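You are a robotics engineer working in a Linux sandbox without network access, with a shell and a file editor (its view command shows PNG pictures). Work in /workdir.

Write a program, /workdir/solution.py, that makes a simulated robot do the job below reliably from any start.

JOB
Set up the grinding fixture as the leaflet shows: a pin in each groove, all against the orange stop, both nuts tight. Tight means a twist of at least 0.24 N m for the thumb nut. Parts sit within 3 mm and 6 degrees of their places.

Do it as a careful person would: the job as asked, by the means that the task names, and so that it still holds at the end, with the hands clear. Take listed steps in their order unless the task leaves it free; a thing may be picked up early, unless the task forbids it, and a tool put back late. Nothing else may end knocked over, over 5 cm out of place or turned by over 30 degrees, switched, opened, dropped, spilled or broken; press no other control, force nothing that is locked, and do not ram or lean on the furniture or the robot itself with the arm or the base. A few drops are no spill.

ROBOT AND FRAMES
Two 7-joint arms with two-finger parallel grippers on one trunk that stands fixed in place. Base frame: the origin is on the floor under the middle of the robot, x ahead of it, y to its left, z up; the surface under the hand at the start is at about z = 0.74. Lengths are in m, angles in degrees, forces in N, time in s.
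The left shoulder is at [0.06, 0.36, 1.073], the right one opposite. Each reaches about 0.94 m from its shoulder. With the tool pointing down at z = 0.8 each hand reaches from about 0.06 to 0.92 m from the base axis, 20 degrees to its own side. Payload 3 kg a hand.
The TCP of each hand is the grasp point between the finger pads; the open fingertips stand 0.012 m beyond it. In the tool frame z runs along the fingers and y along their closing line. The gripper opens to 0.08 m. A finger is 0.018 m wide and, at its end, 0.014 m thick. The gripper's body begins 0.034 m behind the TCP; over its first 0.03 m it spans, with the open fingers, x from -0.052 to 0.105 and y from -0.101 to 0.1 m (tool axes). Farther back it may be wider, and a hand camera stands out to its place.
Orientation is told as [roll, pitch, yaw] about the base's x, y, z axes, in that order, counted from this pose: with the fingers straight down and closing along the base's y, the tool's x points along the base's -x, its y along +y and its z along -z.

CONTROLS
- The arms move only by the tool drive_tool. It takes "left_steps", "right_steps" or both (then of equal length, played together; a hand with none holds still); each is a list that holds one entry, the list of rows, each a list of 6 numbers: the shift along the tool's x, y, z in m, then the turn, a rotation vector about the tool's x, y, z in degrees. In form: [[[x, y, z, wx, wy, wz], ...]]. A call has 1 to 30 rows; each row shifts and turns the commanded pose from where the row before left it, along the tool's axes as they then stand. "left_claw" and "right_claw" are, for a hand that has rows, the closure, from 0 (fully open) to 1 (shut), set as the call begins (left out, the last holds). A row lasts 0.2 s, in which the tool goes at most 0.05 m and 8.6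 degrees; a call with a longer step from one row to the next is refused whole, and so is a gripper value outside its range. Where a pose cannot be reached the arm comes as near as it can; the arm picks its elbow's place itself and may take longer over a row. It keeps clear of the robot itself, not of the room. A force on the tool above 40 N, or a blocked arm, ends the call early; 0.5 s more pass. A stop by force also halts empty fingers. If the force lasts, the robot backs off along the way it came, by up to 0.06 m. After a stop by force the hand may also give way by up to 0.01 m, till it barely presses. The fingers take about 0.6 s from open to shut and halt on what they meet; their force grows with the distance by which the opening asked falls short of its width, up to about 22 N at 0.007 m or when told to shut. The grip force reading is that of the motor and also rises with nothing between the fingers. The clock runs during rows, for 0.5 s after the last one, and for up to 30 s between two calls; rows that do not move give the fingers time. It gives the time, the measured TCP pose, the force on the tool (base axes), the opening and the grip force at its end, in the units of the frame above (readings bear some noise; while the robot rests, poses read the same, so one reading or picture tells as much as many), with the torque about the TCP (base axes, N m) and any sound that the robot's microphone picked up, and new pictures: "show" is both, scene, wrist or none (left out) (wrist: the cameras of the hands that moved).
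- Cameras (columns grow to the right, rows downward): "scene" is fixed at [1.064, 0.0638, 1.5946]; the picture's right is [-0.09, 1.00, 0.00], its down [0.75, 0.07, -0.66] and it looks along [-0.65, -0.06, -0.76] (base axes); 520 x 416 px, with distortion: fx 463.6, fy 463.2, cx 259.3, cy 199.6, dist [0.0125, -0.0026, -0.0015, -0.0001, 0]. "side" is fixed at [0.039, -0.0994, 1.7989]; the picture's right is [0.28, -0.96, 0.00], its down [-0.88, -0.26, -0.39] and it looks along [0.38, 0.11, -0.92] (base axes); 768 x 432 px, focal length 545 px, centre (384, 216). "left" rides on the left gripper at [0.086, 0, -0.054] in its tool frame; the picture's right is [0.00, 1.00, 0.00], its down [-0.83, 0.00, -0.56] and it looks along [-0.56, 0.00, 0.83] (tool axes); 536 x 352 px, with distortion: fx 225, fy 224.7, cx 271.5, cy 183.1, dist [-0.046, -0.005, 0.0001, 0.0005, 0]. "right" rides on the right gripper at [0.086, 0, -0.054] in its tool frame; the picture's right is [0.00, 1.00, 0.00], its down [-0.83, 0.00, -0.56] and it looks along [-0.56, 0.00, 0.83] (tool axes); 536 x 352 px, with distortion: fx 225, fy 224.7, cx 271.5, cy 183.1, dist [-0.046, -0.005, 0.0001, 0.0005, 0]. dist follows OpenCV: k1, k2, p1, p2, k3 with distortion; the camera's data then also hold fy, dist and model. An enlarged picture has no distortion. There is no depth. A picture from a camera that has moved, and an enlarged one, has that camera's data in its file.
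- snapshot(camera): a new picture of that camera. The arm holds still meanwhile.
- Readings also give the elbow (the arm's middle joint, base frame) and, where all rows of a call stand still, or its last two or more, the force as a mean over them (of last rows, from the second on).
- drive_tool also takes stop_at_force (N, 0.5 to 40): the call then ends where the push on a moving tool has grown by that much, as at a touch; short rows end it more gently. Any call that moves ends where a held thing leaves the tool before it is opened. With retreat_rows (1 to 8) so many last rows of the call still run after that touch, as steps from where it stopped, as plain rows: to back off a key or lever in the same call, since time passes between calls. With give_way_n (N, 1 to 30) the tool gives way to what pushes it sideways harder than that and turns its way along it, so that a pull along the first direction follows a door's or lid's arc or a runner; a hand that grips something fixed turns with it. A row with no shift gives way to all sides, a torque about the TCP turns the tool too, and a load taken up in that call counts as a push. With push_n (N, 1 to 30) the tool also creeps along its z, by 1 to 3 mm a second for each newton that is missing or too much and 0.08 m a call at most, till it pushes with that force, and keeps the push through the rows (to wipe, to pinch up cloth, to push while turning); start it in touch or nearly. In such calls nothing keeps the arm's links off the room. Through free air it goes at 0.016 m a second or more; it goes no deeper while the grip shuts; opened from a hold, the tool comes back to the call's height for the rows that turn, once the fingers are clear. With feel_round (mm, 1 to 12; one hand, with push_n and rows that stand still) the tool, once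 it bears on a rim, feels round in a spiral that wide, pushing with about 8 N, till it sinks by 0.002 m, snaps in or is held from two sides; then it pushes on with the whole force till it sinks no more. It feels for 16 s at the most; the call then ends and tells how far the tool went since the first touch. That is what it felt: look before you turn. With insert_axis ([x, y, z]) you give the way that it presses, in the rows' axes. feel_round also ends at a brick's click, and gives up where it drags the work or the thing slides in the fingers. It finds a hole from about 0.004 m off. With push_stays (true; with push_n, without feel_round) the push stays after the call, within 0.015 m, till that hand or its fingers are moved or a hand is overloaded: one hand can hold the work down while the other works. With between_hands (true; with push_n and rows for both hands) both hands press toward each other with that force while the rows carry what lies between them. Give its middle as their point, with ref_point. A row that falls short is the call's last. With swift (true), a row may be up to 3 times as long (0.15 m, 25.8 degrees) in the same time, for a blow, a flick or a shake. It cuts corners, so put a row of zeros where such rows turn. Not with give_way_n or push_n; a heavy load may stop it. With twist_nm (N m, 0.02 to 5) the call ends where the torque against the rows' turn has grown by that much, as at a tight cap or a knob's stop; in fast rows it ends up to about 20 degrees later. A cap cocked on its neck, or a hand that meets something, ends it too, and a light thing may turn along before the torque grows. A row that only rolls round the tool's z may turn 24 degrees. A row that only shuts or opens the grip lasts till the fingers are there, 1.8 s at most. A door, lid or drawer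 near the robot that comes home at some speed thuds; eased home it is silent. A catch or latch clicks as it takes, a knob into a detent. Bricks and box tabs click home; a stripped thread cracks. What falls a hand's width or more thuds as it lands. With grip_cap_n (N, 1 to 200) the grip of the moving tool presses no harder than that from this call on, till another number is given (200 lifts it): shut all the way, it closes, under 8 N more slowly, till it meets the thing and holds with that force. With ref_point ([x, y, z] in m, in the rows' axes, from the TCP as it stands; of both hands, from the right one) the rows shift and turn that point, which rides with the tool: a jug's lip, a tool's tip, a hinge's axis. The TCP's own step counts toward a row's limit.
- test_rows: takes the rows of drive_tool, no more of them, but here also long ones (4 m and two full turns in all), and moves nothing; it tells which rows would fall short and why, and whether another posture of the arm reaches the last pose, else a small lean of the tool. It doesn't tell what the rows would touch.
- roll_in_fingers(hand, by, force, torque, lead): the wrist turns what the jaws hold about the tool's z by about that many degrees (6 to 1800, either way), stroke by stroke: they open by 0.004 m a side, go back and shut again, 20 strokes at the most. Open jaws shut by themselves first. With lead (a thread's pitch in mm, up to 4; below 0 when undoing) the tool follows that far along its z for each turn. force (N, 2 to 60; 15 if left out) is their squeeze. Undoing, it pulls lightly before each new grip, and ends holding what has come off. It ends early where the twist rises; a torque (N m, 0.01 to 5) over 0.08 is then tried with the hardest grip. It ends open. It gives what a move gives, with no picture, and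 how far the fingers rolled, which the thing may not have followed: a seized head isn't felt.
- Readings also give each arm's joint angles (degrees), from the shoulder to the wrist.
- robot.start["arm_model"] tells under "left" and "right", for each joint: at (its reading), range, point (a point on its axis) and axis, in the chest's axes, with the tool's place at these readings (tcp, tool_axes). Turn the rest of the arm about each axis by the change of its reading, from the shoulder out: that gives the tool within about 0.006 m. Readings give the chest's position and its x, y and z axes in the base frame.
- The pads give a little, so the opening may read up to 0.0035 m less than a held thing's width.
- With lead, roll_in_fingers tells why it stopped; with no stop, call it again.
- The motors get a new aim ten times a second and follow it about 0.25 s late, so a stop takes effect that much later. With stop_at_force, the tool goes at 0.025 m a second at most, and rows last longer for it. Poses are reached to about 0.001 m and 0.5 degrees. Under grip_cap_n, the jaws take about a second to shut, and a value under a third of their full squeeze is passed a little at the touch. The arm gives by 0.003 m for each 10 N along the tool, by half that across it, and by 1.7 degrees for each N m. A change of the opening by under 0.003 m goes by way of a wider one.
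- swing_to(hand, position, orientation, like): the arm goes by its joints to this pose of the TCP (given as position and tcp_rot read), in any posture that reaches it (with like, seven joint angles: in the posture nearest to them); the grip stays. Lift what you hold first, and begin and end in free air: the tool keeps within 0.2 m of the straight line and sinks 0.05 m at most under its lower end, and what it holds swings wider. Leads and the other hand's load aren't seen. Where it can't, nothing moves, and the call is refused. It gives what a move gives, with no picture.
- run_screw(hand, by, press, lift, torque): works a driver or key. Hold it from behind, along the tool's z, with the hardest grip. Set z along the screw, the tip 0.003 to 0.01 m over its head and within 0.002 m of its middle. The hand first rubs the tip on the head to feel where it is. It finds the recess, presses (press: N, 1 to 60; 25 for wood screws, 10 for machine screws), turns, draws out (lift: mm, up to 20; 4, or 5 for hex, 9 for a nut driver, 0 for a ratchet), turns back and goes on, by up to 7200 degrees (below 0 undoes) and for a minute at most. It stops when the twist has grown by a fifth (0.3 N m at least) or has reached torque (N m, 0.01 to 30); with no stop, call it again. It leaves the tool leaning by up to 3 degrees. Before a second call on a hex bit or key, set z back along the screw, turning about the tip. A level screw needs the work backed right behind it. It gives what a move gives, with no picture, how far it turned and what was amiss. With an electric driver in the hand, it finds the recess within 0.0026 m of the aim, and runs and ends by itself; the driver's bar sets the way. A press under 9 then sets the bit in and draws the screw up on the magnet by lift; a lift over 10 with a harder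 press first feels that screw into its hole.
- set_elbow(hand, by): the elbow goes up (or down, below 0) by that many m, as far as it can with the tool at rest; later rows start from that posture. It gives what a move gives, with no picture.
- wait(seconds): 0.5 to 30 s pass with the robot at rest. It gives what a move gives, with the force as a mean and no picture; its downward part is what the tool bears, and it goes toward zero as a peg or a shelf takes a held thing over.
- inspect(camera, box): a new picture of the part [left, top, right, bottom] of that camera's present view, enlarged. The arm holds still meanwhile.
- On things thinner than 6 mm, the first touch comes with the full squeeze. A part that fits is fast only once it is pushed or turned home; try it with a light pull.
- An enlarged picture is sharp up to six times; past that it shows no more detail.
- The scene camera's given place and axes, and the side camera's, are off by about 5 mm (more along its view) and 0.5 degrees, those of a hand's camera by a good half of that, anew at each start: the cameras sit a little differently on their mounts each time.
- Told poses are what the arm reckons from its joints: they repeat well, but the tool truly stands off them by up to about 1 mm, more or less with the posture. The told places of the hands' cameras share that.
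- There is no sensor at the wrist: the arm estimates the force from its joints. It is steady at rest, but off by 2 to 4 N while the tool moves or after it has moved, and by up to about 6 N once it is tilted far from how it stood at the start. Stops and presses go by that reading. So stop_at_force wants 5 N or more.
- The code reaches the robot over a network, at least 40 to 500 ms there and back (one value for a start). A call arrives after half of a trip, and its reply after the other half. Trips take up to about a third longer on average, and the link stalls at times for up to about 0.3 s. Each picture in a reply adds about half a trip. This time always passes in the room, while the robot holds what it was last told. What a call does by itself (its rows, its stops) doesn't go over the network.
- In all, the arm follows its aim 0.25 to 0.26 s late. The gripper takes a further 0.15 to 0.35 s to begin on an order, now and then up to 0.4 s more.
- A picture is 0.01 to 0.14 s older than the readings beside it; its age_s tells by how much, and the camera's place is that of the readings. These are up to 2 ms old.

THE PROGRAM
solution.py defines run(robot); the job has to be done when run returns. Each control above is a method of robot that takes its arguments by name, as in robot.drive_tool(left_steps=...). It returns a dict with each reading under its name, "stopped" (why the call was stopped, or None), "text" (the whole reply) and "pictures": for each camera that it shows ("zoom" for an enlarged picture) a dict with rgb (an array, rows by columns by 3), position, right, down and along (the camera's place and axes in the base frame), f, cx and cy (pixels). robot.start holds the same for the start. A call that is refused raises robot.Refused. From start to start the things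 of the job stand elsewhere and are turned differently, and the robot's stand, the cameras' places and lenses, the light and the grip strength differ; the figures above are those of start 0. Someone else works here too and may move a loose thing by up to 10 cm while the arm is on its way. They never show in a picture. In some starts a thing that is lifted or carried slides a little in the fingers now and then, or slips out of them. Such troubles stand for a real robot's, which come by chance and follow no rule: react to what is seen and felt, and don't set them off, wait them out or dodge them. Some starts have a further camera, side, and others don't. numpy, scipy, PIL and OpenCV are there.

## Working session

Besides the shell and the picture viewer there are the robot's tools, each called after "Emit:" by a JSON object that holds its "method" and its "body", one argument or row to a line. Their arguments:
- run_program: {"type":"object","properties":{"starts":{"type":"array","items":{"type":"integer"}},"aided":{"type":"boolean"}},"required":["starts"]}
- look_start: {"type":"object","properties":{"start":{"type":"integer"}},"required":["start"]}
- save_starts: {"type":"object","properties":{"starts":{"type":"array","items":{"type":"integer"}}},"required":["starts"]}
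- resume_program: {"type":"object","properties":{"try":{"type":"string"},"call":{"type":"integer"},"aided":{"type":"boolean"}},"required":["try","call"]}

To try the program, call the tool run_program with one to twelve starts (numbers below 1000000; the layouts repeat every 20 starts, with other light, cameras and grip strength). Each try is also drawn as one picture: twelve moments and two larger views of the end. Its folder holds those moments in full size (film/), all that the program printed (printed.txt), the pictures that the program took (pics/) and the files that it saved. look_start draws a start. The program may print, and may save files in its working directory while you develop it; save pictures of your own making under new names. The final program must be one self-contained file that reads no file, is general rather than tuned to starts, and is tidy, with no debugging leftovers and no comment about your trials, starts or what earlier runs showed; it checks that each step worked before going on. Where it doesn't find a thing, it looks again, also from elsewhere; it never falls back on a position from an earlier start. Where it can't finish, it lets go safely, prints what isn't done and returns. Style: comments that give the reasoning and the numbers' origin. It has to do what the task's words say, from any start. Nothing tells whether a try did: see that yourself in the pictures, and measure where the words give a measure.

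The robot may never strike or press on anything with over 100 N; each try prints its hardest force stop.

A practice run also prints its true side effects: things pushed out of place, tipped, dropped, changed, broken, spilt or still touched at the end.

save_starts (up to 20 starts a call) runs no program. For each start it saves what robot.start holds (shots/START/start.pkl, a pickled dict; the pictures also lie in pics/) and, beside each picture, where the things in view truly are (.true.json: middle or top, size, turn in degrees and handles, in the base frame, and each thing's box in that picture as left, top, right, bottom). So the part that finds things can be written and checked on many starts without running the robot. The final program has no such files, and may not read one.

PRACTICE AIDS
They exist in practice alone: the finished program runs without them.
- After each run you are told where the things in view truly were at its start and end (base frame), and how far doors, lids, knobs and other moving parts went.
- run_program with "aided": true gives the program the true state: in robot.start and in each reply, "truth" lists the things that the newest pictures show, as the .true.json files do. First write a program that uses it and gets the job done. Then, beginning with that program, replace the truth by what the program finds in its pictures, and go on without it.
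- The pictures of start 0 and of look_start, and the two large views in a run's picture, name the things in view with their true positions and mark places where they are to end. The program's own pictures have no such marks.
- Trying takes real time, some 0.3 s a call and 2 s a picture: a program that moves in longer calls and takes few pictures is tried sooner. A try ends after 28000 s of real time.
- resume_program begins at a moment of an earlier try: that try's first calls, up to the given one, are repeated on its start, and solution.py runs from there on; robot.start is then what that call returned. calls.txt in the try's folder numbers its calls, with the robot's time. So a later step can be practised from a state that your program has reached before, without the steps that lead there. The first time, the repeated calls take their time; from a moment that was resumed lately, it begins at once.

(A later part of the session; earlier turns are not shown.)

```bash
cd /workdir && cat src/b_shapes.py src/c_edges.py
```

```text
# ---------------------------------------------------------------------------------------------
# The things of the job.  Their sizes were measured in close-up pictures from several sides.
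# A thing's frame lies in the middle of its underside, with x along its length and z up.
# An edge is a row of samples: point, direction, and the normals of the two faces that meet there.
# ---------------------------------------------------------------------------------------------

def straight(start, end, face, other_face=None, spacing=0.002):
    start, end = np.array(start, float), np.array(end, float)
    count = max(3, int(np.linalg.norm(end - start) / spacing))
    points = start + np.outer((np.arange(count) + 0.5) / count, end - start)
    rest = np.r_[unit(end - start), face, face if other_face is None else other_face]
    return np.c_[points, np.tile(rest, (count, 1))]


def ring(z, radius, slopes=(0, 0), centre=(0, 0), count=36):
    """A level circle between two faces whose normals lean outward from the vertical by the slopes."""
    angle = np.arange(count) * 2 * np.pi / count
    out = np.c_[np.cos(angle), np.sin(angle), np.zeros(count)]
    faces = [np.cos(slope) * UP + np.sin(slope) * out for slope in np.radians(slopes)]
    return np.c_[[*centre, z] + radius * out, np.cross(UP, out), faces[0], faces[1]]


def carried(pose, edges):
    return np.c_[apply(pose, edges[:, :3]), (edges[:, 3:].reshape(-1, 3) @ pose[:3, :3].T).reshape(-1, 9)]


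def outline(x, y, z, face=UP, wall=False, spacing=0.002):
    """A level rectangle; with wall, the sides of a block are its second faces."""
    ends = [(x[0], y[0]), (x[1], y[0]), (x[1], y[1]), (x[0], y[1])]
    sides = [(0, -1, 0), (1, 0, 0), (0, 1, 0), (-1, 0, 0)]
    return np.vstack([straight((*ends[k], z), (*ends[(k + 1) % 4], z), face, sides[k] if wall else None, spacing)
                      for k in range(4)])


def uprights(length, width, z):
    return np.vstack([straight((a * length / 2, b * width / 2, z[0]), (a * length / 2, b * width / 2, z[1]),
                               (a, 0, 0), (0, b, 0), 0.001) for a in (-1, 1) for b in (-1, 1)])


def block(length, width, height):
    x, y = (-length / 2, length / 2), (-width / 2, width / 2)
    return np.vstack([outline(x, y, height, UP, True), outline(x, y, 0, -UP, True),
                      uprights(length, width, (0, height))])


class Shape:
    """Sharp edges, round walls (start, end, radius) and bounding boxes of one kind of thing.

    The edges of the underside only count when the thing has fallen over.
    """

    def __init__(self, name, size, edges, walls=(), boxes=None, underside=()):
        self.name, self.size, self.edges, self.walls = name, np.array(size), np.vstack(edges), walls
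        self.underside = underside
        self.round = size[0] == size[1]
        self.boxes = boxes or [box((-size[0] / 2, size[0] / 2), (-size[1] / 2, size[1] / 2), (0, size[2]))]
        self.kind, self.upright = self, np.eye(4)       # the thing the right way up, and its pose in this frame

    def tipped(self, turning):
        """The same thing lying on another face, with its frame again in the middle of the underside."""
        size = np.round(abs(turning[:3, :3]) @ self.size, 6)
        upright = shift(z=size[2] / 2) @ turning @ shift(z=-self.size[2] / 2)
        other = Shape(self.name, size, [carried(upright, edges) for edges in (self.edges, *self.underside)],
                      [(*apply(upright, wall[:2]), wall[2]) for wall in self.walls])
        other.kind, other.upright = self, upright
        return other

    def seen_from(self, eye):
        """Points and directions of the edges and contours that face an eye (in the thing's frame)."""
        sight = unit(eye - self.edges[:, :3])
        facing = np.maximum((sight * self.edges[:, 6:9]).sum(1), (sight * self.edges[:, 9:]).sum(1))
        rows = [self.edges[facing > 0.12]]
        for start, end, radius in self.walls:
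            start, end = np.array(start, float), np.array(end, float)
            axis = unit(end - start)
            toward = eye - start - axis * ((eye - start) @ axis)
            near = min(radius / (np.linalg.norm(toward) + 1e-9), 1.0)
            for side in (-1, 1):
                out = radius * (near * unit(toward) + side * np.sqrt(1 - near ** 2) * np.cross(axis, unit(toward)))
                rows.append(straight(start + out, end + out, UP, spacing=max(0.0015, np.linalg.norm(end - start) / 40)))
        rows = np.vstack(rows)
        return rows[:, :3], rows[:, 3:6]


# The plate's frame lies on its top, midway between the studs, with x toward the slot.
PLATE_TOP = TABLE + 0.016
STUD_Y, STUD_TOP = 0.076, 0.070          # dowel holes and the bars' holes have the studs' spacing
VEE_X = 0.038
SLOT_X = 0.083
GROOVES = (np.arange(6) - 2.5) * 0.022
PLATE_X, PLATE_Y = (-0.0848, 0.1018), (-0.100, 0.100)
LABEL_X, LABEL_Y = (-0.082, -0.068), (-0.045, 0.045)

PLATE = Shape("plate", (0.187, 0.200, 0.016),
              [outline(PLATE_X, PLATE_Y, 0), outline((0.0752, 0.0907), (-0.0655, 0.0655), 0)]
              + [ring(0, 0.0053, centre=(a * VEE_X, b * STUD_Y), count=24) for a in (-1, 1) for b in (-1, 1)],
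              walls=[((0, b * STUD_Y, 0.004), (0, b * STUD_Y, 0.022), 0.005) for b in (-1, 1)],
              boxes=[box(PLATE_X, PLATE_Y, (-0.016, -0.001))]
              + [box((-0.005, 0.005), (b * STUD_Y - 0.005, b * STUD_Y + 0.005), (0, STUD_TOP)) for b in (-1, 1)])

DOWEL = Shape("dowel", (0.010, 0.010, 0.032),
              [ring(0.032, 0.0038, (0, 45)), ring(0.0308, 0.005, (45, 90)),
               ring(0.0012, 0.005, (90, 135)), ring(0, 0.0038, (135, 180))],
              walls=[((0, 0, 0.002), (0, 0, 0.030), 0.005)])

COLLAR = Shape("collar", (0.022, 0.022, 0.016),
               [ring(0.016, 0.0102, (0, 45)), ring(0.0152, 0.011, (45, 90)), ring(0.016, 0.0062),
                ring(0.015, 0.0052, (-45, -45)), ring(0.0008, 0.011, (90, 135)), ring(0, 0.0102, (135, 180)),
                ring(0, 0.0062, (180, 180))],
               walls=[((0, 0, 0.001), (0, 0, 0.015), 0.011)])

# The knurled head is 12 mm high and stands on a boss; its radius here is the knurls' mean.
NUT = Shape("thumb nut", (0.034, 0.034, 0.020),
            [ring(0.020, 0.0166, (0, 90), count=60), ring(0.020, 0.0052), ring(0.008, 0.0166, (90, 180), count=48)])


def vee_edges():
    """The block's edges, with the top ones cut where the 11 mm wide, 5.4 mm deep grooves cross."""
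    edges = block(0.176, 0.020, 0.022)
    cut = (edges[:, 2] > 0.0219) & (abs(edges[:, :1] - GROOVES).min(1) < 0.0055)
    flanks = [straight((x + a * 0.0055, b * 0.010, 0.022), (x, b * 0.010, 0.0166), unit(np.array([-a, 0, 1.0])),
                       spacing=0.0015) for x in GROOVES for a in (-1, 1) for b in (-1, 1)]
    rims = [straight((x + a * 0.0055, -0.010, 0.022), (x + a * 0.0055, 0.010, 0.022), UP, spacing=0.004)
            for x in GROOVES for a in (-1, 1)]
    return [edges[~cut]] + flanks + rims + [ring(0.022, 0.0054, centre=(a * STUD_Y, 0)) for a in (-1, 1)]


VEE = Shape("vee bar", (0.176, 0.020, 0.022), vee_edges(),
            underside=[ring(0, 0.0058, (180, 180), (a * STUD_Y, 0)) for a in (-1, 1)])
BRASS = Shape("brass bar", (0.180, 0.022, 0.016),
              [block(0.1798, 0.0218, 0.016)] + [ring(0.016, 0.0055, centre=(a * STUD_Y, 0)) for a in (-1, 1)])
# The stop's edges are rounded, so they show 0.25 mm inside the block.
STOP = Shape("stop", (0.130, 0.014, 0.042),
             [outline((-0.06475, 0.06475), (-0.00675, 0.00675), 0.04175, UP, True),
              uprights(0.1295, 0.0135, (0.006, 0.041))],
             underside=[outline((-0.06475, 0.06475), (-0.00675, 0.00675), 0.00025, -UP, True)])

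PIN_RADIUS, PIN_LENGTH = 0.003175, 0.150
PIN = Shape("pin", (PIN_LENGTH, 2 * PIN_RADIUS, 2 * PIN_RADIUS),
            [carried(shift(a * PIN_LENGTH / 2, 0, PIN_RADIUS) @ turn(y=90 * a), edge) for a in (-1, 1)
             for edge in (ring(0, 0.00255, (0, 45), count=30), ring(-0.0006, PIN_RADIUS, (45, 90), count=30))],
            walls=[((-0.074, 0, PIN_RADIUS), (0.074, 0, PIN_RADIUS), PIN_RADIUS)])

# How a part may lie after a fall.  Only the vee bar and the nut differ upside down.
LIES = {DOWEL: [DOWEL, DOWEL.tipped(turn(y=90))],
        COLLAR: [COLLAR, COLLAR.tipped(turn(y=90))],
        NUT: [NUT, NUT.tipped(turn(y=90)), NUT.tipped(turn(x=180))],
        VEE: [VEE, VEE.tipped(turn(x=90)), VEE.tipped(turn(x=180))],
        BRASS: [BRASS, BRASS.tipped(turn(x=90))],
        STOP: [STOP, STOP.tipped(turn(x=90))],
        PIN: [PIN]}

HOLDER = Shape("dowel holder", (0.164, 0.040, 0.016), [block(0.164, 0.040, 0.016)])

# The rack's frame has x along the pins, which lie 28 mm apart in two combs.
RACK_PLACES = (np.arange(6) - 2.5) * 0.028
RACK_BED = 0.0238                        # height of a pin's underside in the rack
RACK = Shape("pin rack", (0.110, 0.174, 0.028),
             [outline(sorted((a * 0.041, a * 0.055)), (max(y - 0.0085, -0.087), min(y + 0.0085, 0.087)), 0.028)
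              for a in (-1, 1) for y in (np.arange(7) - 3) * 0.028],
             boxes=[box((-0.062, 0.062), (-0.087, 0.087), (0, 0.008))]
             + [box((a * 0.041, a * 0.055), (-0.087, 0.087), (0, 0.028)) for a in (-1, 1)])

# The leaflet's frame lies on the middle of its foot; it is 0.42 m wide and leans back by 31 degrees.
LEAFLET = Shape("leaflet", (0.02, 0.42, 0.0), [straight((0, -0.21, 0), (0, 0.21, 0), UP)],
                boxes=moved(turn(y=31), [box((0, 0.03), (-0.212, 0.212), (0, 0.30))])
                + [box((0.06, 0.30), (-0.212, 0.212), (0, 0.09)), box((0.14, 0.25), (-0.212, 0.212), (0, 0.23))])


# ---------------------------------------------------------------------------------------------
# Measuring a thing's pose from its edges
# ---------------------------------------------------------------------------------------------

def sample(image, pixels):
    pixels = pixels.astype(np.float32)
    return cv2.remap(image, pixels[..., 0], pixels[..., 1], cv2.INTER_LINEAR, borderMode=cv2.BORDER_REPLICATE)


class View:
    """An enlarged (so undistorted) picture of a hand camera, with the hand's state at that time."""

    def __init__(self, picture, hand):
        self.rgb = np.asarray(picture["rgb"], np.float32)
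        self.focal, self.centre = picture["f"], np.array([picture["cx"], picture["cy"]])
        self.hand, self.told, self.opening = hand, hand.told, hand.opening
        self.known_slopes, self.classes = {}, None
        # The square root evens out the grain between dark and bright things.
        self.tone = cv2.GaussianBlur(np.sqrt(self.rgb + 4), (0, 0), 0.8)
        self.grain = float(np.median(np.linalg.norm(self.tone[:, 2:] - self.tone[:, :-2], axis=2))) + 0.02

    @property
    def tool(self):
        return self.hand.frame @ self.told

    @property
    def camera(self):
        return self.tool @ self.hand.mount

    def project(self, points):
        local = apply(inverse(self.camera), points)
        return local[..., :2] / np.maximum(local[..., 2:], 1e-3) * self.focal + self.centre

    def inside(self, pixels, margin=3):
        return ((pixels > margin) & (pixels < np.array(self.rgb.shape[1::-1]) - 1 - margin)).all(-1)

    def edges(self, shape, pose, blockers):
        """The thing's edge points that this view shows: own coordinates, pixels, normals in the picture."""
        eye = self.camera[:3, 3]
        own, directions = shape.seen_from(apply(inverse(pose), eye))
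        points = apply(pose, own)
        pixels = self.project(points)
        along = unit(self.project(apply(pose, own + 1e-4 * directions)) - pixels)
        hand = moved(self.tool, finger_boxes(self.opening) + HAND_BODY[:1])
        covers = [(middle, half + 0.0004) for middle, half in hand] + list(blockers)
        shown = self.inside(pixels) & ~hidden(eye, points, covers)
        return own[shown], pixels[shown], np.c_[-along[:, 1], along[:, 0]][shown]

    def contrast(self, pixels, normals, offsets, base=1.0):
        """Colour step across each edge at the given offsets along its normal, in units of the grain."""
        spots = pixels[:, None] + offsets[None, :, None] * normals[:, None]
        across, along = normals[:, None] * base, normals[:, None, ::-1] * [1.5, -1.5]
        step = sum(sample(self.tone, spots + across + k * along) - sample(self.tone, spots - across + k * along)
                   for k in (-1, 0, 1))
        return np.linalg.norm(step, axis=2) / (3 * self.grain)

    def slopes(self, blur):
        """Squared colour steps at a scale, by doubled direction, so that an edge's sign does not matter."""
        if blur not in self.known_slopes:
            tone = cv2.GaussianBlur(self.tone, (0, 0), blur) * (2.5 * blur / self.grain)
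            dy, dx = np.gradient(tone, axis=(0, 1))
            self.known_slopes[blur] = np.dstack([(dx * dx - dy * dy).sum(2), (2 * dx * dy).sum(2)]).astype(np.float32)
        return self.known_slopes[blur]

    def pixel_size(self, point):
        return max(apply(inverse(self.camera), point)[2], 0.03) / self.focal


def edge_score(view, slopes, pixels, normals):
    """From 0 to 1, for each row of pixels: many fair edges count for more than a few glints."""
    nx, ny = normals.T
    square = sample(slopes, pixels) * view.inside(pixels)[..., None]
    contrast = np.sqrt(np.maximum(square[..., 0] * (nx * nx - ny * ny) + square[..., 1] * 2 * nx * ny, 0))
    return (contrast / (contrast + 8)).mean(1)


def search_pose(view, shape, pose, reach, blockers=(), pitch=0.001):
    """Of the poses on a grid round this one, the one whose edges lie on the most contrast.

    reach is the grid's half size (x, y, z in m and three turns in degrees, in the thing's own axes).
    Returns the pose and its score, from 0 to 1.
    """
    own, _, normals = view.edges(shape, pose, blockers)
    if len(own) < 12:
        return pose, 0.0
    some = slice(None, None, 1 + len(own) // 250)
    own, normals = own[some], normals[some]
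    strides = [pitch] * 3 + [np.degrees(pitch / np.linalg.norm(own, axis=1).max())] * 3
    spans = [np.arange(-round(size / step), round(size / step) + 1) * step for size, step in zip(reach, strides)]
    shifts = np.array(list(itertools.product(*spans[:3])))
    slopes = view.slopes(max(1, round(0.5 * pitch / view.pixel_size(pose[:3, 3]))))
    best = pose, 0.0
    for angles in itertools.product(*spans[3:]):
        pixels = view.project(apply(pose, apply(turn(*angles), own) + shifts[:, None]))
        scores = edge_score(view, slopes, pixels, normals)
        if scores.max() > best[1]:
            best = pose @ shift(*shifts[scores.argmax()]) @ turn(*angles), float(scores.max())
    return best


def fit_pose(views, shape, pose, spread, blockers=(), windows=(0.9, 0.6, 0.4, 0.3, 0.25, 0.25)):
    """Move the pose till the thing's edges lie on the edges of the pictures.

    spread is how well the pose is known beforehand (x, y, z in m and three turns in degrees, in the
    thing's own axes); windows tell in mm how far an edge is looked for in each round.  Returns the
    pose and the share of the edge points that have an edge of the picture within 0.3 mm.
    """
    spread = np.maximum(np.r_[spread[:3], np.radians(spread[3:])], 1e-7)
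    total, share = np.zeros(6), 0.0
    for window in windows:
        matrix, vector, hits = np.diag(spread ** -2), -total / spread ** 2, []
        for view in views:
            own, pixels, normals = view.edges(shape, pose, blockers)
            if len(own) < 12:
                continue
            size = view.pixel_size(pose[:3, 3])
            offsets = np.linspace(-1, 1, 33) * max(window * 1e-3 / size, 1.2) * 1.5
            contrast = view.contrast(pixels, normals, offsets)
            peaks = (contrast[:, 1:-1] >= contrast[:, :-2]) & (contrast[:, 1:-1] > contrast[:, 2:])
            liking = peaks * contrast[:, 1:-1] * np.exp(-(offsets[1:-1] / offsets[-1] * 1.5) ** 2 / 2)
            best = liking.argmax(1) + 1
            strength = contrast[np.arange(len(own)), best] * (liking.max(1) > 0)
            miss = offsets[best]
            hits.append((strength > 2.5) & (abs(miss) < max(0.0003 / size, 0.8)))
            slopes = np.stack([((view.project(apply(pose, own + 1e-5 * axis)) - pixels) * normals).sum(1) / 1e-5
                               for axis in np.eye(3)], 1)
            slopes = np.c_[slopes, np.cross(own, slopes)]
            # Neighbouring points share their errors, so each counts as if it were 0.5 mm uncertain.
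            weight = (strength > 2.0) * strength / (strength + 5) / (1 + (miss / offsets[-1] * 4) ** 2)
            weight *= (size / 0.0005) ** 2
            matrix = matrix + slopes.T @ (weight[:, None] * slopes)
            vector = vector + slopes.T @ (weight * miss)
        if not hits:
            return pose, 0.0
        step = np.linalg.solve(matrix, vector)
        total += step
        pose = pose @ shift(*step[:3]) @ turn(*np.degrees(step[3:]))
        share = float(np.concatenate(hits).mean())
    return pose, share


def solve_mount(views, plates, mount, plate):
    """The camera's pose on its hand, and the plate's, that make all views of the plate agree.

    plates holds the plate's pose as measured in each view with the mount as it was believed then.
    """
    marks = corners([box(PLATE_X, PLATE_Y, (0, 0))])[::2]
    seen = [apply(inverse(view.camera) @ pose, marks) for view, pose in zip(views, plates)]

    def poses(v):
        return mount @ shift(*v[:3] * 1e-3) @ turn(*v[3:6]), plate @ shift(*v[6:9] * 1e-3) @ turn(*v[9:])

    def misses(v):
        camera, base = poses(v)
        apart = [apply(view.tool @ camera, points) - apply(base, marks) for view, points in zip(views, seen)]
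        # The arm's own error changes by some 0.3 mm between postures, and is 1 mm at most in height.
        return np.r_[np.ravel(apart) / 0.0003, v[:3] / 4, v[3:6] / 0.6, (base[2, 3] - PLATE_TOP) / 0.0005,
                     v[9:11] / 0.1]

    result = least_squares(misses, np.zeros(12), loss="soft_l1")
    return (*poses(result.x), 0.0003 * np.median(abs(result.fun[:12 * len(views)])))
```

```bash
cd /workdir && cat src/e_hand.py src/f_plan.py
```

```text
# ---------------------------------------------------------------------------------------------
# One arm with its gripper and camera
# ---------------------------------------------------------------------------------------------

FULL_OPENING = 0.080
STILL = [0.0] * 6


class Hand:
    def __init__(self, robot, side):
        self.robot, self.side, self.reading = robot, side, robot.start
        self.sign = 1 if side == "left" else -1
        self.shoulder = np.array([0.06, self.sign * 0.36, 1.073])
        self.rest = tool_pose((0.36, self.sign * 0.41, 1.08), 0)      # clear of the other arm and the wall
        self.frame = np.eye(4)           # corrects this arm's reckoning so that both agree on the plate
        self.lens = lens = robot.start["pictures"][side]
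        camera = np.eye(4)
        camera[:3] = np.c_[lens["right"], lens["down"], lens["along"], lens["position"]]
        self.mount = inverse(self.pose) @ camera
        self.part, self.held = None, None                # what the fingers hold, and its pose in the tool's frame

    @property
    def pose(self):
        return self.frame @ self.told

    @property
    def told(self):
        pose = shift(*self.reading[self.side + "_position"])
        pose[:3, :3] = Rotation.from_euler("xyz", self.reading[self.side + "_tcp_rot"], degrees=True).as_matrix()
        return pose @ DOWNWARD

    @property
    def opening(self):
        return self.reading[self.side + "_grip_width"]

    def wrist(self, tool):
        """Distance from shoulder to wrist, and the last joint's turn from the middle of its range."""
        back = apply(tool, (0, 0, -0.207)) - self.shoulder       # link lengths from the arm's model
        wrist = back - 0.088 * unit(back - tool[:3, 2] * (back @ tool[:3, 2]))
        yaw = np.degrees(np.arctan2(-tool[0, 1], tool[1, 1]))
        azimuth = np.degrees(np.arctan2(back[1], back[0]))
        return np.linalg.norm(wrist), wrap(yaw - azimuth + self.sign * 45), azimuth

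    def yaw(self, tool):
        """The tool's yaw, counted the way round that the last joint can go."""
        _, joint, azimuth = self.wrist(tool)
        return joint + azimuth - self.sign * 45

    def strain(self, tool):
        """0 for an easy pose, more near the arm's limits (0.719 m, 164 degrees), infinite at them.

        Reaching far across counts too, since that is where the other arm rests.
        """
        distance, joint, _ = self.wrist(tool)
        across = -self.sign * tool[1, 3]
        if not 0.225 < distance < 0.716 or abs(joint) > 152 or across > 0.22:
            return np.inf
        return max(0, distance - 0.675) / 0.01 + max(0, distance - 0.705) / 0.001 + max(0, 0.26 - distance) / 0.02 \
            + max(0, abs(joint) - 120) / 20 + max(0, across - 0.12) / 0.05

    def between(self, start, end, step=0.045, count=None):
        """Poses along the straight line: so many, or else as many as the rows' limits ask for."""
        yaws = self.yaw(start), self.yaw(end)
        tilts = [turn(z=-yaw) @ pose for yaw, pose in zip(yaws, (start, end))]
        tilting = rotation_vector(inverse(tilts[0]) @ tilts[1])
        way = end[:3, 3] - start[:3, 3]
        angle = abs(yaws[1] - yaws[0]) + np.linalg.norm(tilting)
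        count = count or int(max(np.linalg.norm(way) / step, angle / 8)) + 1
        poses = []
        for part in np.arange(1, count + 1) / count:
            poses.append(turn(z=yaws[0] + part * (yaws[1] - yaws[0])) @ tilts[0] @ turn(*part * tilting))
            poses[-1][:3, 3] = start[:3, 3] + part * way
        return poses

    def call(self, rows, opening=None, **options):
        """Play rows; returns why the call was stopped, or None."""
        if opening is not None:
            options[self.side + "_claw"] = float(np.clip(1 - opening / FULL_OPENING, 0, 1))
        for first in range(0, len(rows), 30):
            self.reading = self.robot.drive_tool(**{self.side + "_steps": [rows[first:first + 30]]}, **options)
            trace(self, options)  # DEV
            stopped = self.reading["stopped"]
            if self.part and (stopped or not self.holds(self.part.shape)):
                self.check_load(stopped or "")
            if stopped:
                return stopped
        return None

    def check_load(self, stopped):
        """Once the fingers have had time to shut, they tell whether the load is still there."""
        if "left the tool" in stopped or not self.holds(self.part.shape):
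            self.reading = self.robot.wait(seconds=1.5)
            if self.opening < 0.002:
                part, self.part = self.part, None
                part.lose(self.pose @ self.held)
                raise Trouble("the %s slipped out of the fingers" % part.shape.name)

    def holds(self, shape):
        """The pads give, so the opening reads up to 3.5 mm less than the width."""
        return -0.0042 < self.opening - shape.size[1] < 0.002

    def move(self, *goals, step=0.045, **options):
        """Go through the poses in straight lines; returns why that was stopped, or None.

        The rows start from the measured pose, so each move also takes up what the last one missed.
        The arm moves in whole steps of 1 mm and 0.5 degrees: asking for less would make it hunt.
        """
        rows, last = [], self.pose
        turning = rotation_vector(goals[-1] @ inverse(last))
        end = goals[-1].copy() if np.linalg.norm(turning) > 3 else turn(*np.round(turning * 2) / 2) @ last
        end[:3, 3] = last[:3, 3] + np.round(goals[-1][:3, 3] - last[:3, 3], 3)
        for goal in (*goals[:-1], end):
            for pose in self.between(last, goal, step):
                change = inverse(last) @ pose
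                rows.append([*change[:3, 3].tolist(), *rotation_vector(change).tolist()])
                last = pose
        return self.call(rows + [STILL] * 2, **options)

    def miss(self, goal):
        return np.linalg.norm(self.pose[:3, 3] - goal[:3, 3])

    @property
    def askew(self):
        """The third joint's turn, which takes the elbow out of the arm's upright plane."""
        return abs(self.reading[self.side + "_joint angles"][2])

    def raise_elbow(self):
        """From move to move the elbow drifts sideways, and there is a wall beside the table."""
        if self.askew > 20:
            self.reading = self.robot.set_elbow(hand=self.side, by=0.2)
            trace(self, 'ELBOW')  # DEV

    def straighten(self):
        """At rest, go back to the plain posture in which all links lie in one upright plane."""
        if self.askew > 12:
            azimuth = self.wrist(self.pose)[2]
            self.reading = self.robot.swing_to(hand=self.side, position=self.reading[self.side + "_position"],
                                               orientation=self.reading[self.side + "_tcp_rot"],
                                               like=[azimuth, -25, 0, 145, 0, 60, azimuth])
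            trace(self, 'SWING')  # DEV

    def set_fingers(self, opening):
        self.call([STILL], opening)

    def look(self, points=None):
        """An enlarged picture of the points, or else of all that the camera sees above the fingers."""
        height, width = self.lens["rgb"].shape[:2]
        if points is None:
            return [self.picture([left, 0, left + 2 * width // 3, 2 * height // 3]) for left in (0, width // 3)]
        local = apply(inverse(self.pose @ self.mount), points)
        slopes = np.clip(local[:, :2] / np.maximum(local[:, 2:], 0.01), -1.5, 1.5)
        k1, k2 = self.lens.get("dist", (0, 0))[:2]
        square = (slopes ** 2).sum(1, keepdims=True)
        pixels = slopes * (1 + k1 * square + k2 * square ** 2) * self.lens["f"] + [self.lens["cx"], self.lens["cy"]]
        size = np.array([width, height])
        low, high = np.clip(pixels.min(0), 0, size), np.clip(pixels.max(0), 0, size)
        half = np.maximum(high - low, size / 6) / 2            # six times is as sharp as it gets
        middle = np.clip((low + high) / 2, half, size - half)
        return self.picture(np.rint(np.r_[middle - half, middle + half]).astype(int).tolist())

    def picture(self, part):
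        return View(self.robot.inspect(camera=self.side, box=part)["pictures"]["zoom"], self)

    def look_at(self, shape, pose, margin=0.008):
        return self.look(corners([(middle, half + margin) for middle, half in moved(pose, shape.boxes)]))


# ---------------------------------------------------------------------------------------------
# Choosing the arm and the grip
# ---------------------------------------------------------------------------------------------

class Part:
    """One of the loose things.  Its pose is None while it is in a hand or astray."""

    def __init__(self, shape, pose):
        self.shape, self.pose, self.placed = shape, pose, False
        self.last_seen = None            # set while it is astray
        self.hand, self.grip = None, None                # how it was held last

    @property
    def boxes(self):
        return [] if self.pose is None else moved(self.pose, self.shape.boxes)

    def lose(self, pose):
        self.pose, self.last_seen, self.placed = None, pose[:3, 3], False


# For fitting each kind of part: the height of the fingertips above its underside, so that they stay
# clear of what it is set on or in; and where along its length it may be held.  The bars are heavy and
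# are held near the middle.  A pin is held by its end, since no finger fits between the laid pins.
GRIPS = {DOWEL: ((0.016, 0.021), (0,)),
         VEE: ((0.007, 0.012), (0, -0.011, 0.011, -0.022, 0.022)),
         STOP: ((0.024, 0.029), (0, -0.012, 0.012, -0.024, 0.024, -0.036, 0.036)),
         PIN: ((-0.005, 0.0005), (-0.069, -0.071, -0.073)),
         BRASS: ((0.003, 0.006), (0, -0.011, 0.011, -0.022, 0.022)),
         COLLAR: ((0.003,), (0,)),
         NUT: ((0.006,), (0,))}
LEANS = (0, 10, 20, 30, 38, -10, -20, -30, -38)  # a lean takes the wrist nearer and so adds reach
PLAY = 0.0035                            # the open fingers' gap to each side of a part
TABLE_TOP = box((0, 1.5), (-1, 1), (TABLE - 0.1, TABLE - 0.001))


def grips(tips, offsets, leans, yaws):
    """(cost, tool pose in the part's frame), cheapest first; the first of each list costs nothing."""
    options = []
    for tip, offset, lean, yaw in itertools.product(tips, offsets, leans, yaws):
        height = tip + 0.012 * np.cos(np.radians(lean)) + 0.009 * abs(np.sin(np.radians(lean)))
        cost = abs(tip - tips[0]) / 0.004 + abs(offset - offsets[0]) / 0.008 + max(lean / 10, -lean / 6)
        options.append((cost, tool_pose((offset, 0, height), yaw, lean)))
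    return sorted(options, key=lambda option: option[0])


def fitting_grips(shape):
    """A nut is turned about the tool's axis, so the hand may not lean with it."""
    return grips(*GRIPS[shape], (0,) if shape is NUT else LEANS, (0, 180) if shape is PIN else (0,))


def moving_grips(shape, leans=LEANS):
    """Grips that only have to lift the part.  The pads must reach below the middle of a round side."""
    length, _, height = shape.size
    reach = 0 if shape.round else 0.072 if shape is PIN else min(0.35 * length, 0.036)
    if height > 0.1:                     # a bar on its end
        tips, reach = (height / 2 - 0.012,), length / 2
    elif (shape.kind.round or shape is PIN) and not shape.round:
        tips = (0.001, max(0.001, height / 2 - 0.004))
    else:
        tips = (height / 4, height - 0.008)
    offsets = sorted(np.linspace(-reach, reach, 13 if shape is PIN else 7 if reach else 1), key=abs)
    return grips(tips, offsets, leans, (0, 180))


def quarter_turns(shape):
    """Ways to turn a fallen part about the closing line: (grip, shape afterwards, its frame in the present one).

    The hand leans one way to take the part and the other way to set it down.  Its camera lets it lean by
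    28 degrees only to that side and the table ends the other lean, so gravity may have to do the last bit.
    A bar on its side or back needs two such turns, by way of standing on its end.
    """
    on_end = shape.size[2] > 0.1
    for short in (0, 5, 10, 15):
        for _, grip in moving_grips(shape, (70, 80) if on_end else (-28, -20, -10)):
            way = np.sign(grip[1, 1]) * (-1 if on_end else 1)
            turning = turn(y=90 * way) @ turn(*rotation_vector(shape.upright))
            if turning[2, 2] < -0.5 and len(LIES[shape.kind]) == 3:
                continue                 # it would end upside down
            after = shape.kind if abs(turning[2, 2]) > 0.5 else shape.kind.tipped(turning)
            length, _, height = after.size
            sag = length / 2 * np.sin(np.radians(short))
            frame = shift(z=shape.size[2] / 2) @ turn(y=way * (short - 90)) @ shift(z=-height / 2 - sag)
            boxes = hand_boxes(inverse(frame) @ grip, shape.size[1])
            # It comes to rest if the tilt that is left is under half of what would topple it.
            if corners(boxes[:6])[:, 2].min() > 0.002 and corners(boxes[6:])[:, 2].min() > 0.0045 \
                    and short < np.degrees(np.arctan(length / height)) / 2:
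                yield grip, after, frame


def likenesses(shape, pose):
    """The poses in which the part looks the same.  A part on its side has only the one."""
    on_side = abs(shape.upright[2, 2]) < 0.5
    return [pose @ turn(z=yaw) for yaw in (range(0, 360, 5) if shape.round else (0,) if on_side else (0, 180))]


def easiest(hand, shape, poses, grip, obstacles, opening=None):
    """(cost, pose) for the one of the part's poses where the hand has most room and reach."""
    best = np.inf, None
    strains = [hand.strain(pose @ grip) + abs(hand.wrist(pose @ grip)[1]) / 400 for pose in poses]
    for cost, pose in sorted(zip(strains, poses), key=lambda option: option[0]):
        if cost < best[0]:
            boxes = hand_boxes(pose @ grip, shape.size[1] + 2 * PLAY if opening is None else opening)
            fingers = clearance(boxes[:6], obstacles)
            body = clearance(boxes[6:], obstacles + [TABLE_TOP] + moved(pose, shape.boxes))
            if fingers > 0.001 and body > 0.003 and corners(boxes[:6])[:, 2].min() > TABLE:
                cost += max(0, 0.005 - fingers) / 0.001 + max(0, 0.012 - body) / 0.002
                best = min(best, (cost, pose), key=lambda option: option[0])
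    return best


class Plan:
    """Which hand holds the part how (grip), and the part's poses at the pick and at the place."""

    def __init__(self, cost=np.inf, hand=None, grip=None, pick=None, place=None):
        self.cost, self.hand, self.grip, self.pick, self.place = cost, hand, grip, pick, place


def plan_move(hands, shape, start, goal, obstacles):
    """The easiest way to take a part from start to goal, or only to lift it if goal is None.

    The cost is infinite if there is no way.
    """
    best = Plan()
    for hand in hands:
        for cost, grip in moving_grips(shape) if goal is None else fitting_grips(shape):
            if cost >= best.cost:
                break
            pick_cost, pick = easiest(hand, shape, likenesses(shape, start), grip, obstacles)
            place_cost, place = 0, None
            if goal is not None and cost + pick_cost < best.cost:
                # A pin's free end has to point at the stop.
                place_cost, place = easiest(hand, shape, [goal] if shape is PIN else likenesses(shape, goal),
                                            grip, obstacles)
            if cost + pick_cost + place_cost < best.cost:
                best = Plan(cost + pick_cost + place_cost, hand, grip, pick, place)
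    return best


def pushing_grips(shape, yaw, opening):
    """(cost, tool pose in the part's frame) with the fingers 2 mm behind the part, for a push toward yaw.

    A push that is high or leans by more than 10 degrees might topple the part.
    """
    for tip, aside, lean, side in itertools.product((0.002, min(shape.size) / 3), (0,) if opening else (0, -0.013, 0.013),
                                                    (0, 10), range(0, 360, 180 if opening else 90)):
        grip = turn(z=yaw) @ tool_pose((-shape.size[int(yaw % 180 > 0)] / 2, aside, tip + 0.013), side, lean)
        if side % 180 == 0 or aside == 0:
            while clearance(hand_boxes(grip, opening)[:6], shape.boxes) < 0.002:
                grip = shift(*turn(z=yaw)[:3, 0] * -0.0005) @ grip
            yield tip / 0.004 + abs(aside) / 0.005 + lean / 10, grip


def plan_nudge(hands, shape, pose, obstacles, on_table):
    """A push with the side of the fingers that brings a hemmed-in part to where it can be taken.

    Returns the plan, whose place is the part's pose afterwards, and the opening: across a long part the
    fingers stand apart, so that it does not turn.
    """
    best = Plan(), 0
    for yaw in range(0, 360, 30 if shape.round else 90):
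        opening = 0.05 if yaw % 180 and shape.size[0] > 0.1 else 0
        way, pushes = (pose @ turn(z=yaw))[:3, 0], list(pushing_grips(shape, yaw, opening))
        for distance in np.arange(0.02, 0.13, 0.02):
            end = shift(*distance * way) @ pose
            if clearance(moved(end, shape.boxes), obstacles) < -0.0015 or not on_table(end):
                break
            taking = distance / 0.03 + plan_move(hands, shape, end, None, obstacles).cost
            for cost, grip in pushes if taking < best[0].cost else ():
                for hand in hands:
                    total = taking + cost + max(
                        easiest(hand, shape, [shift(*part * distance * way) @ pose], grip, obstacles, opening)[0]
                        for part in (0, 0.5, 1))
                    if total < best[0].cost:
                        best = Plan(total, hand, grip, pose, end), opening
    return best
```

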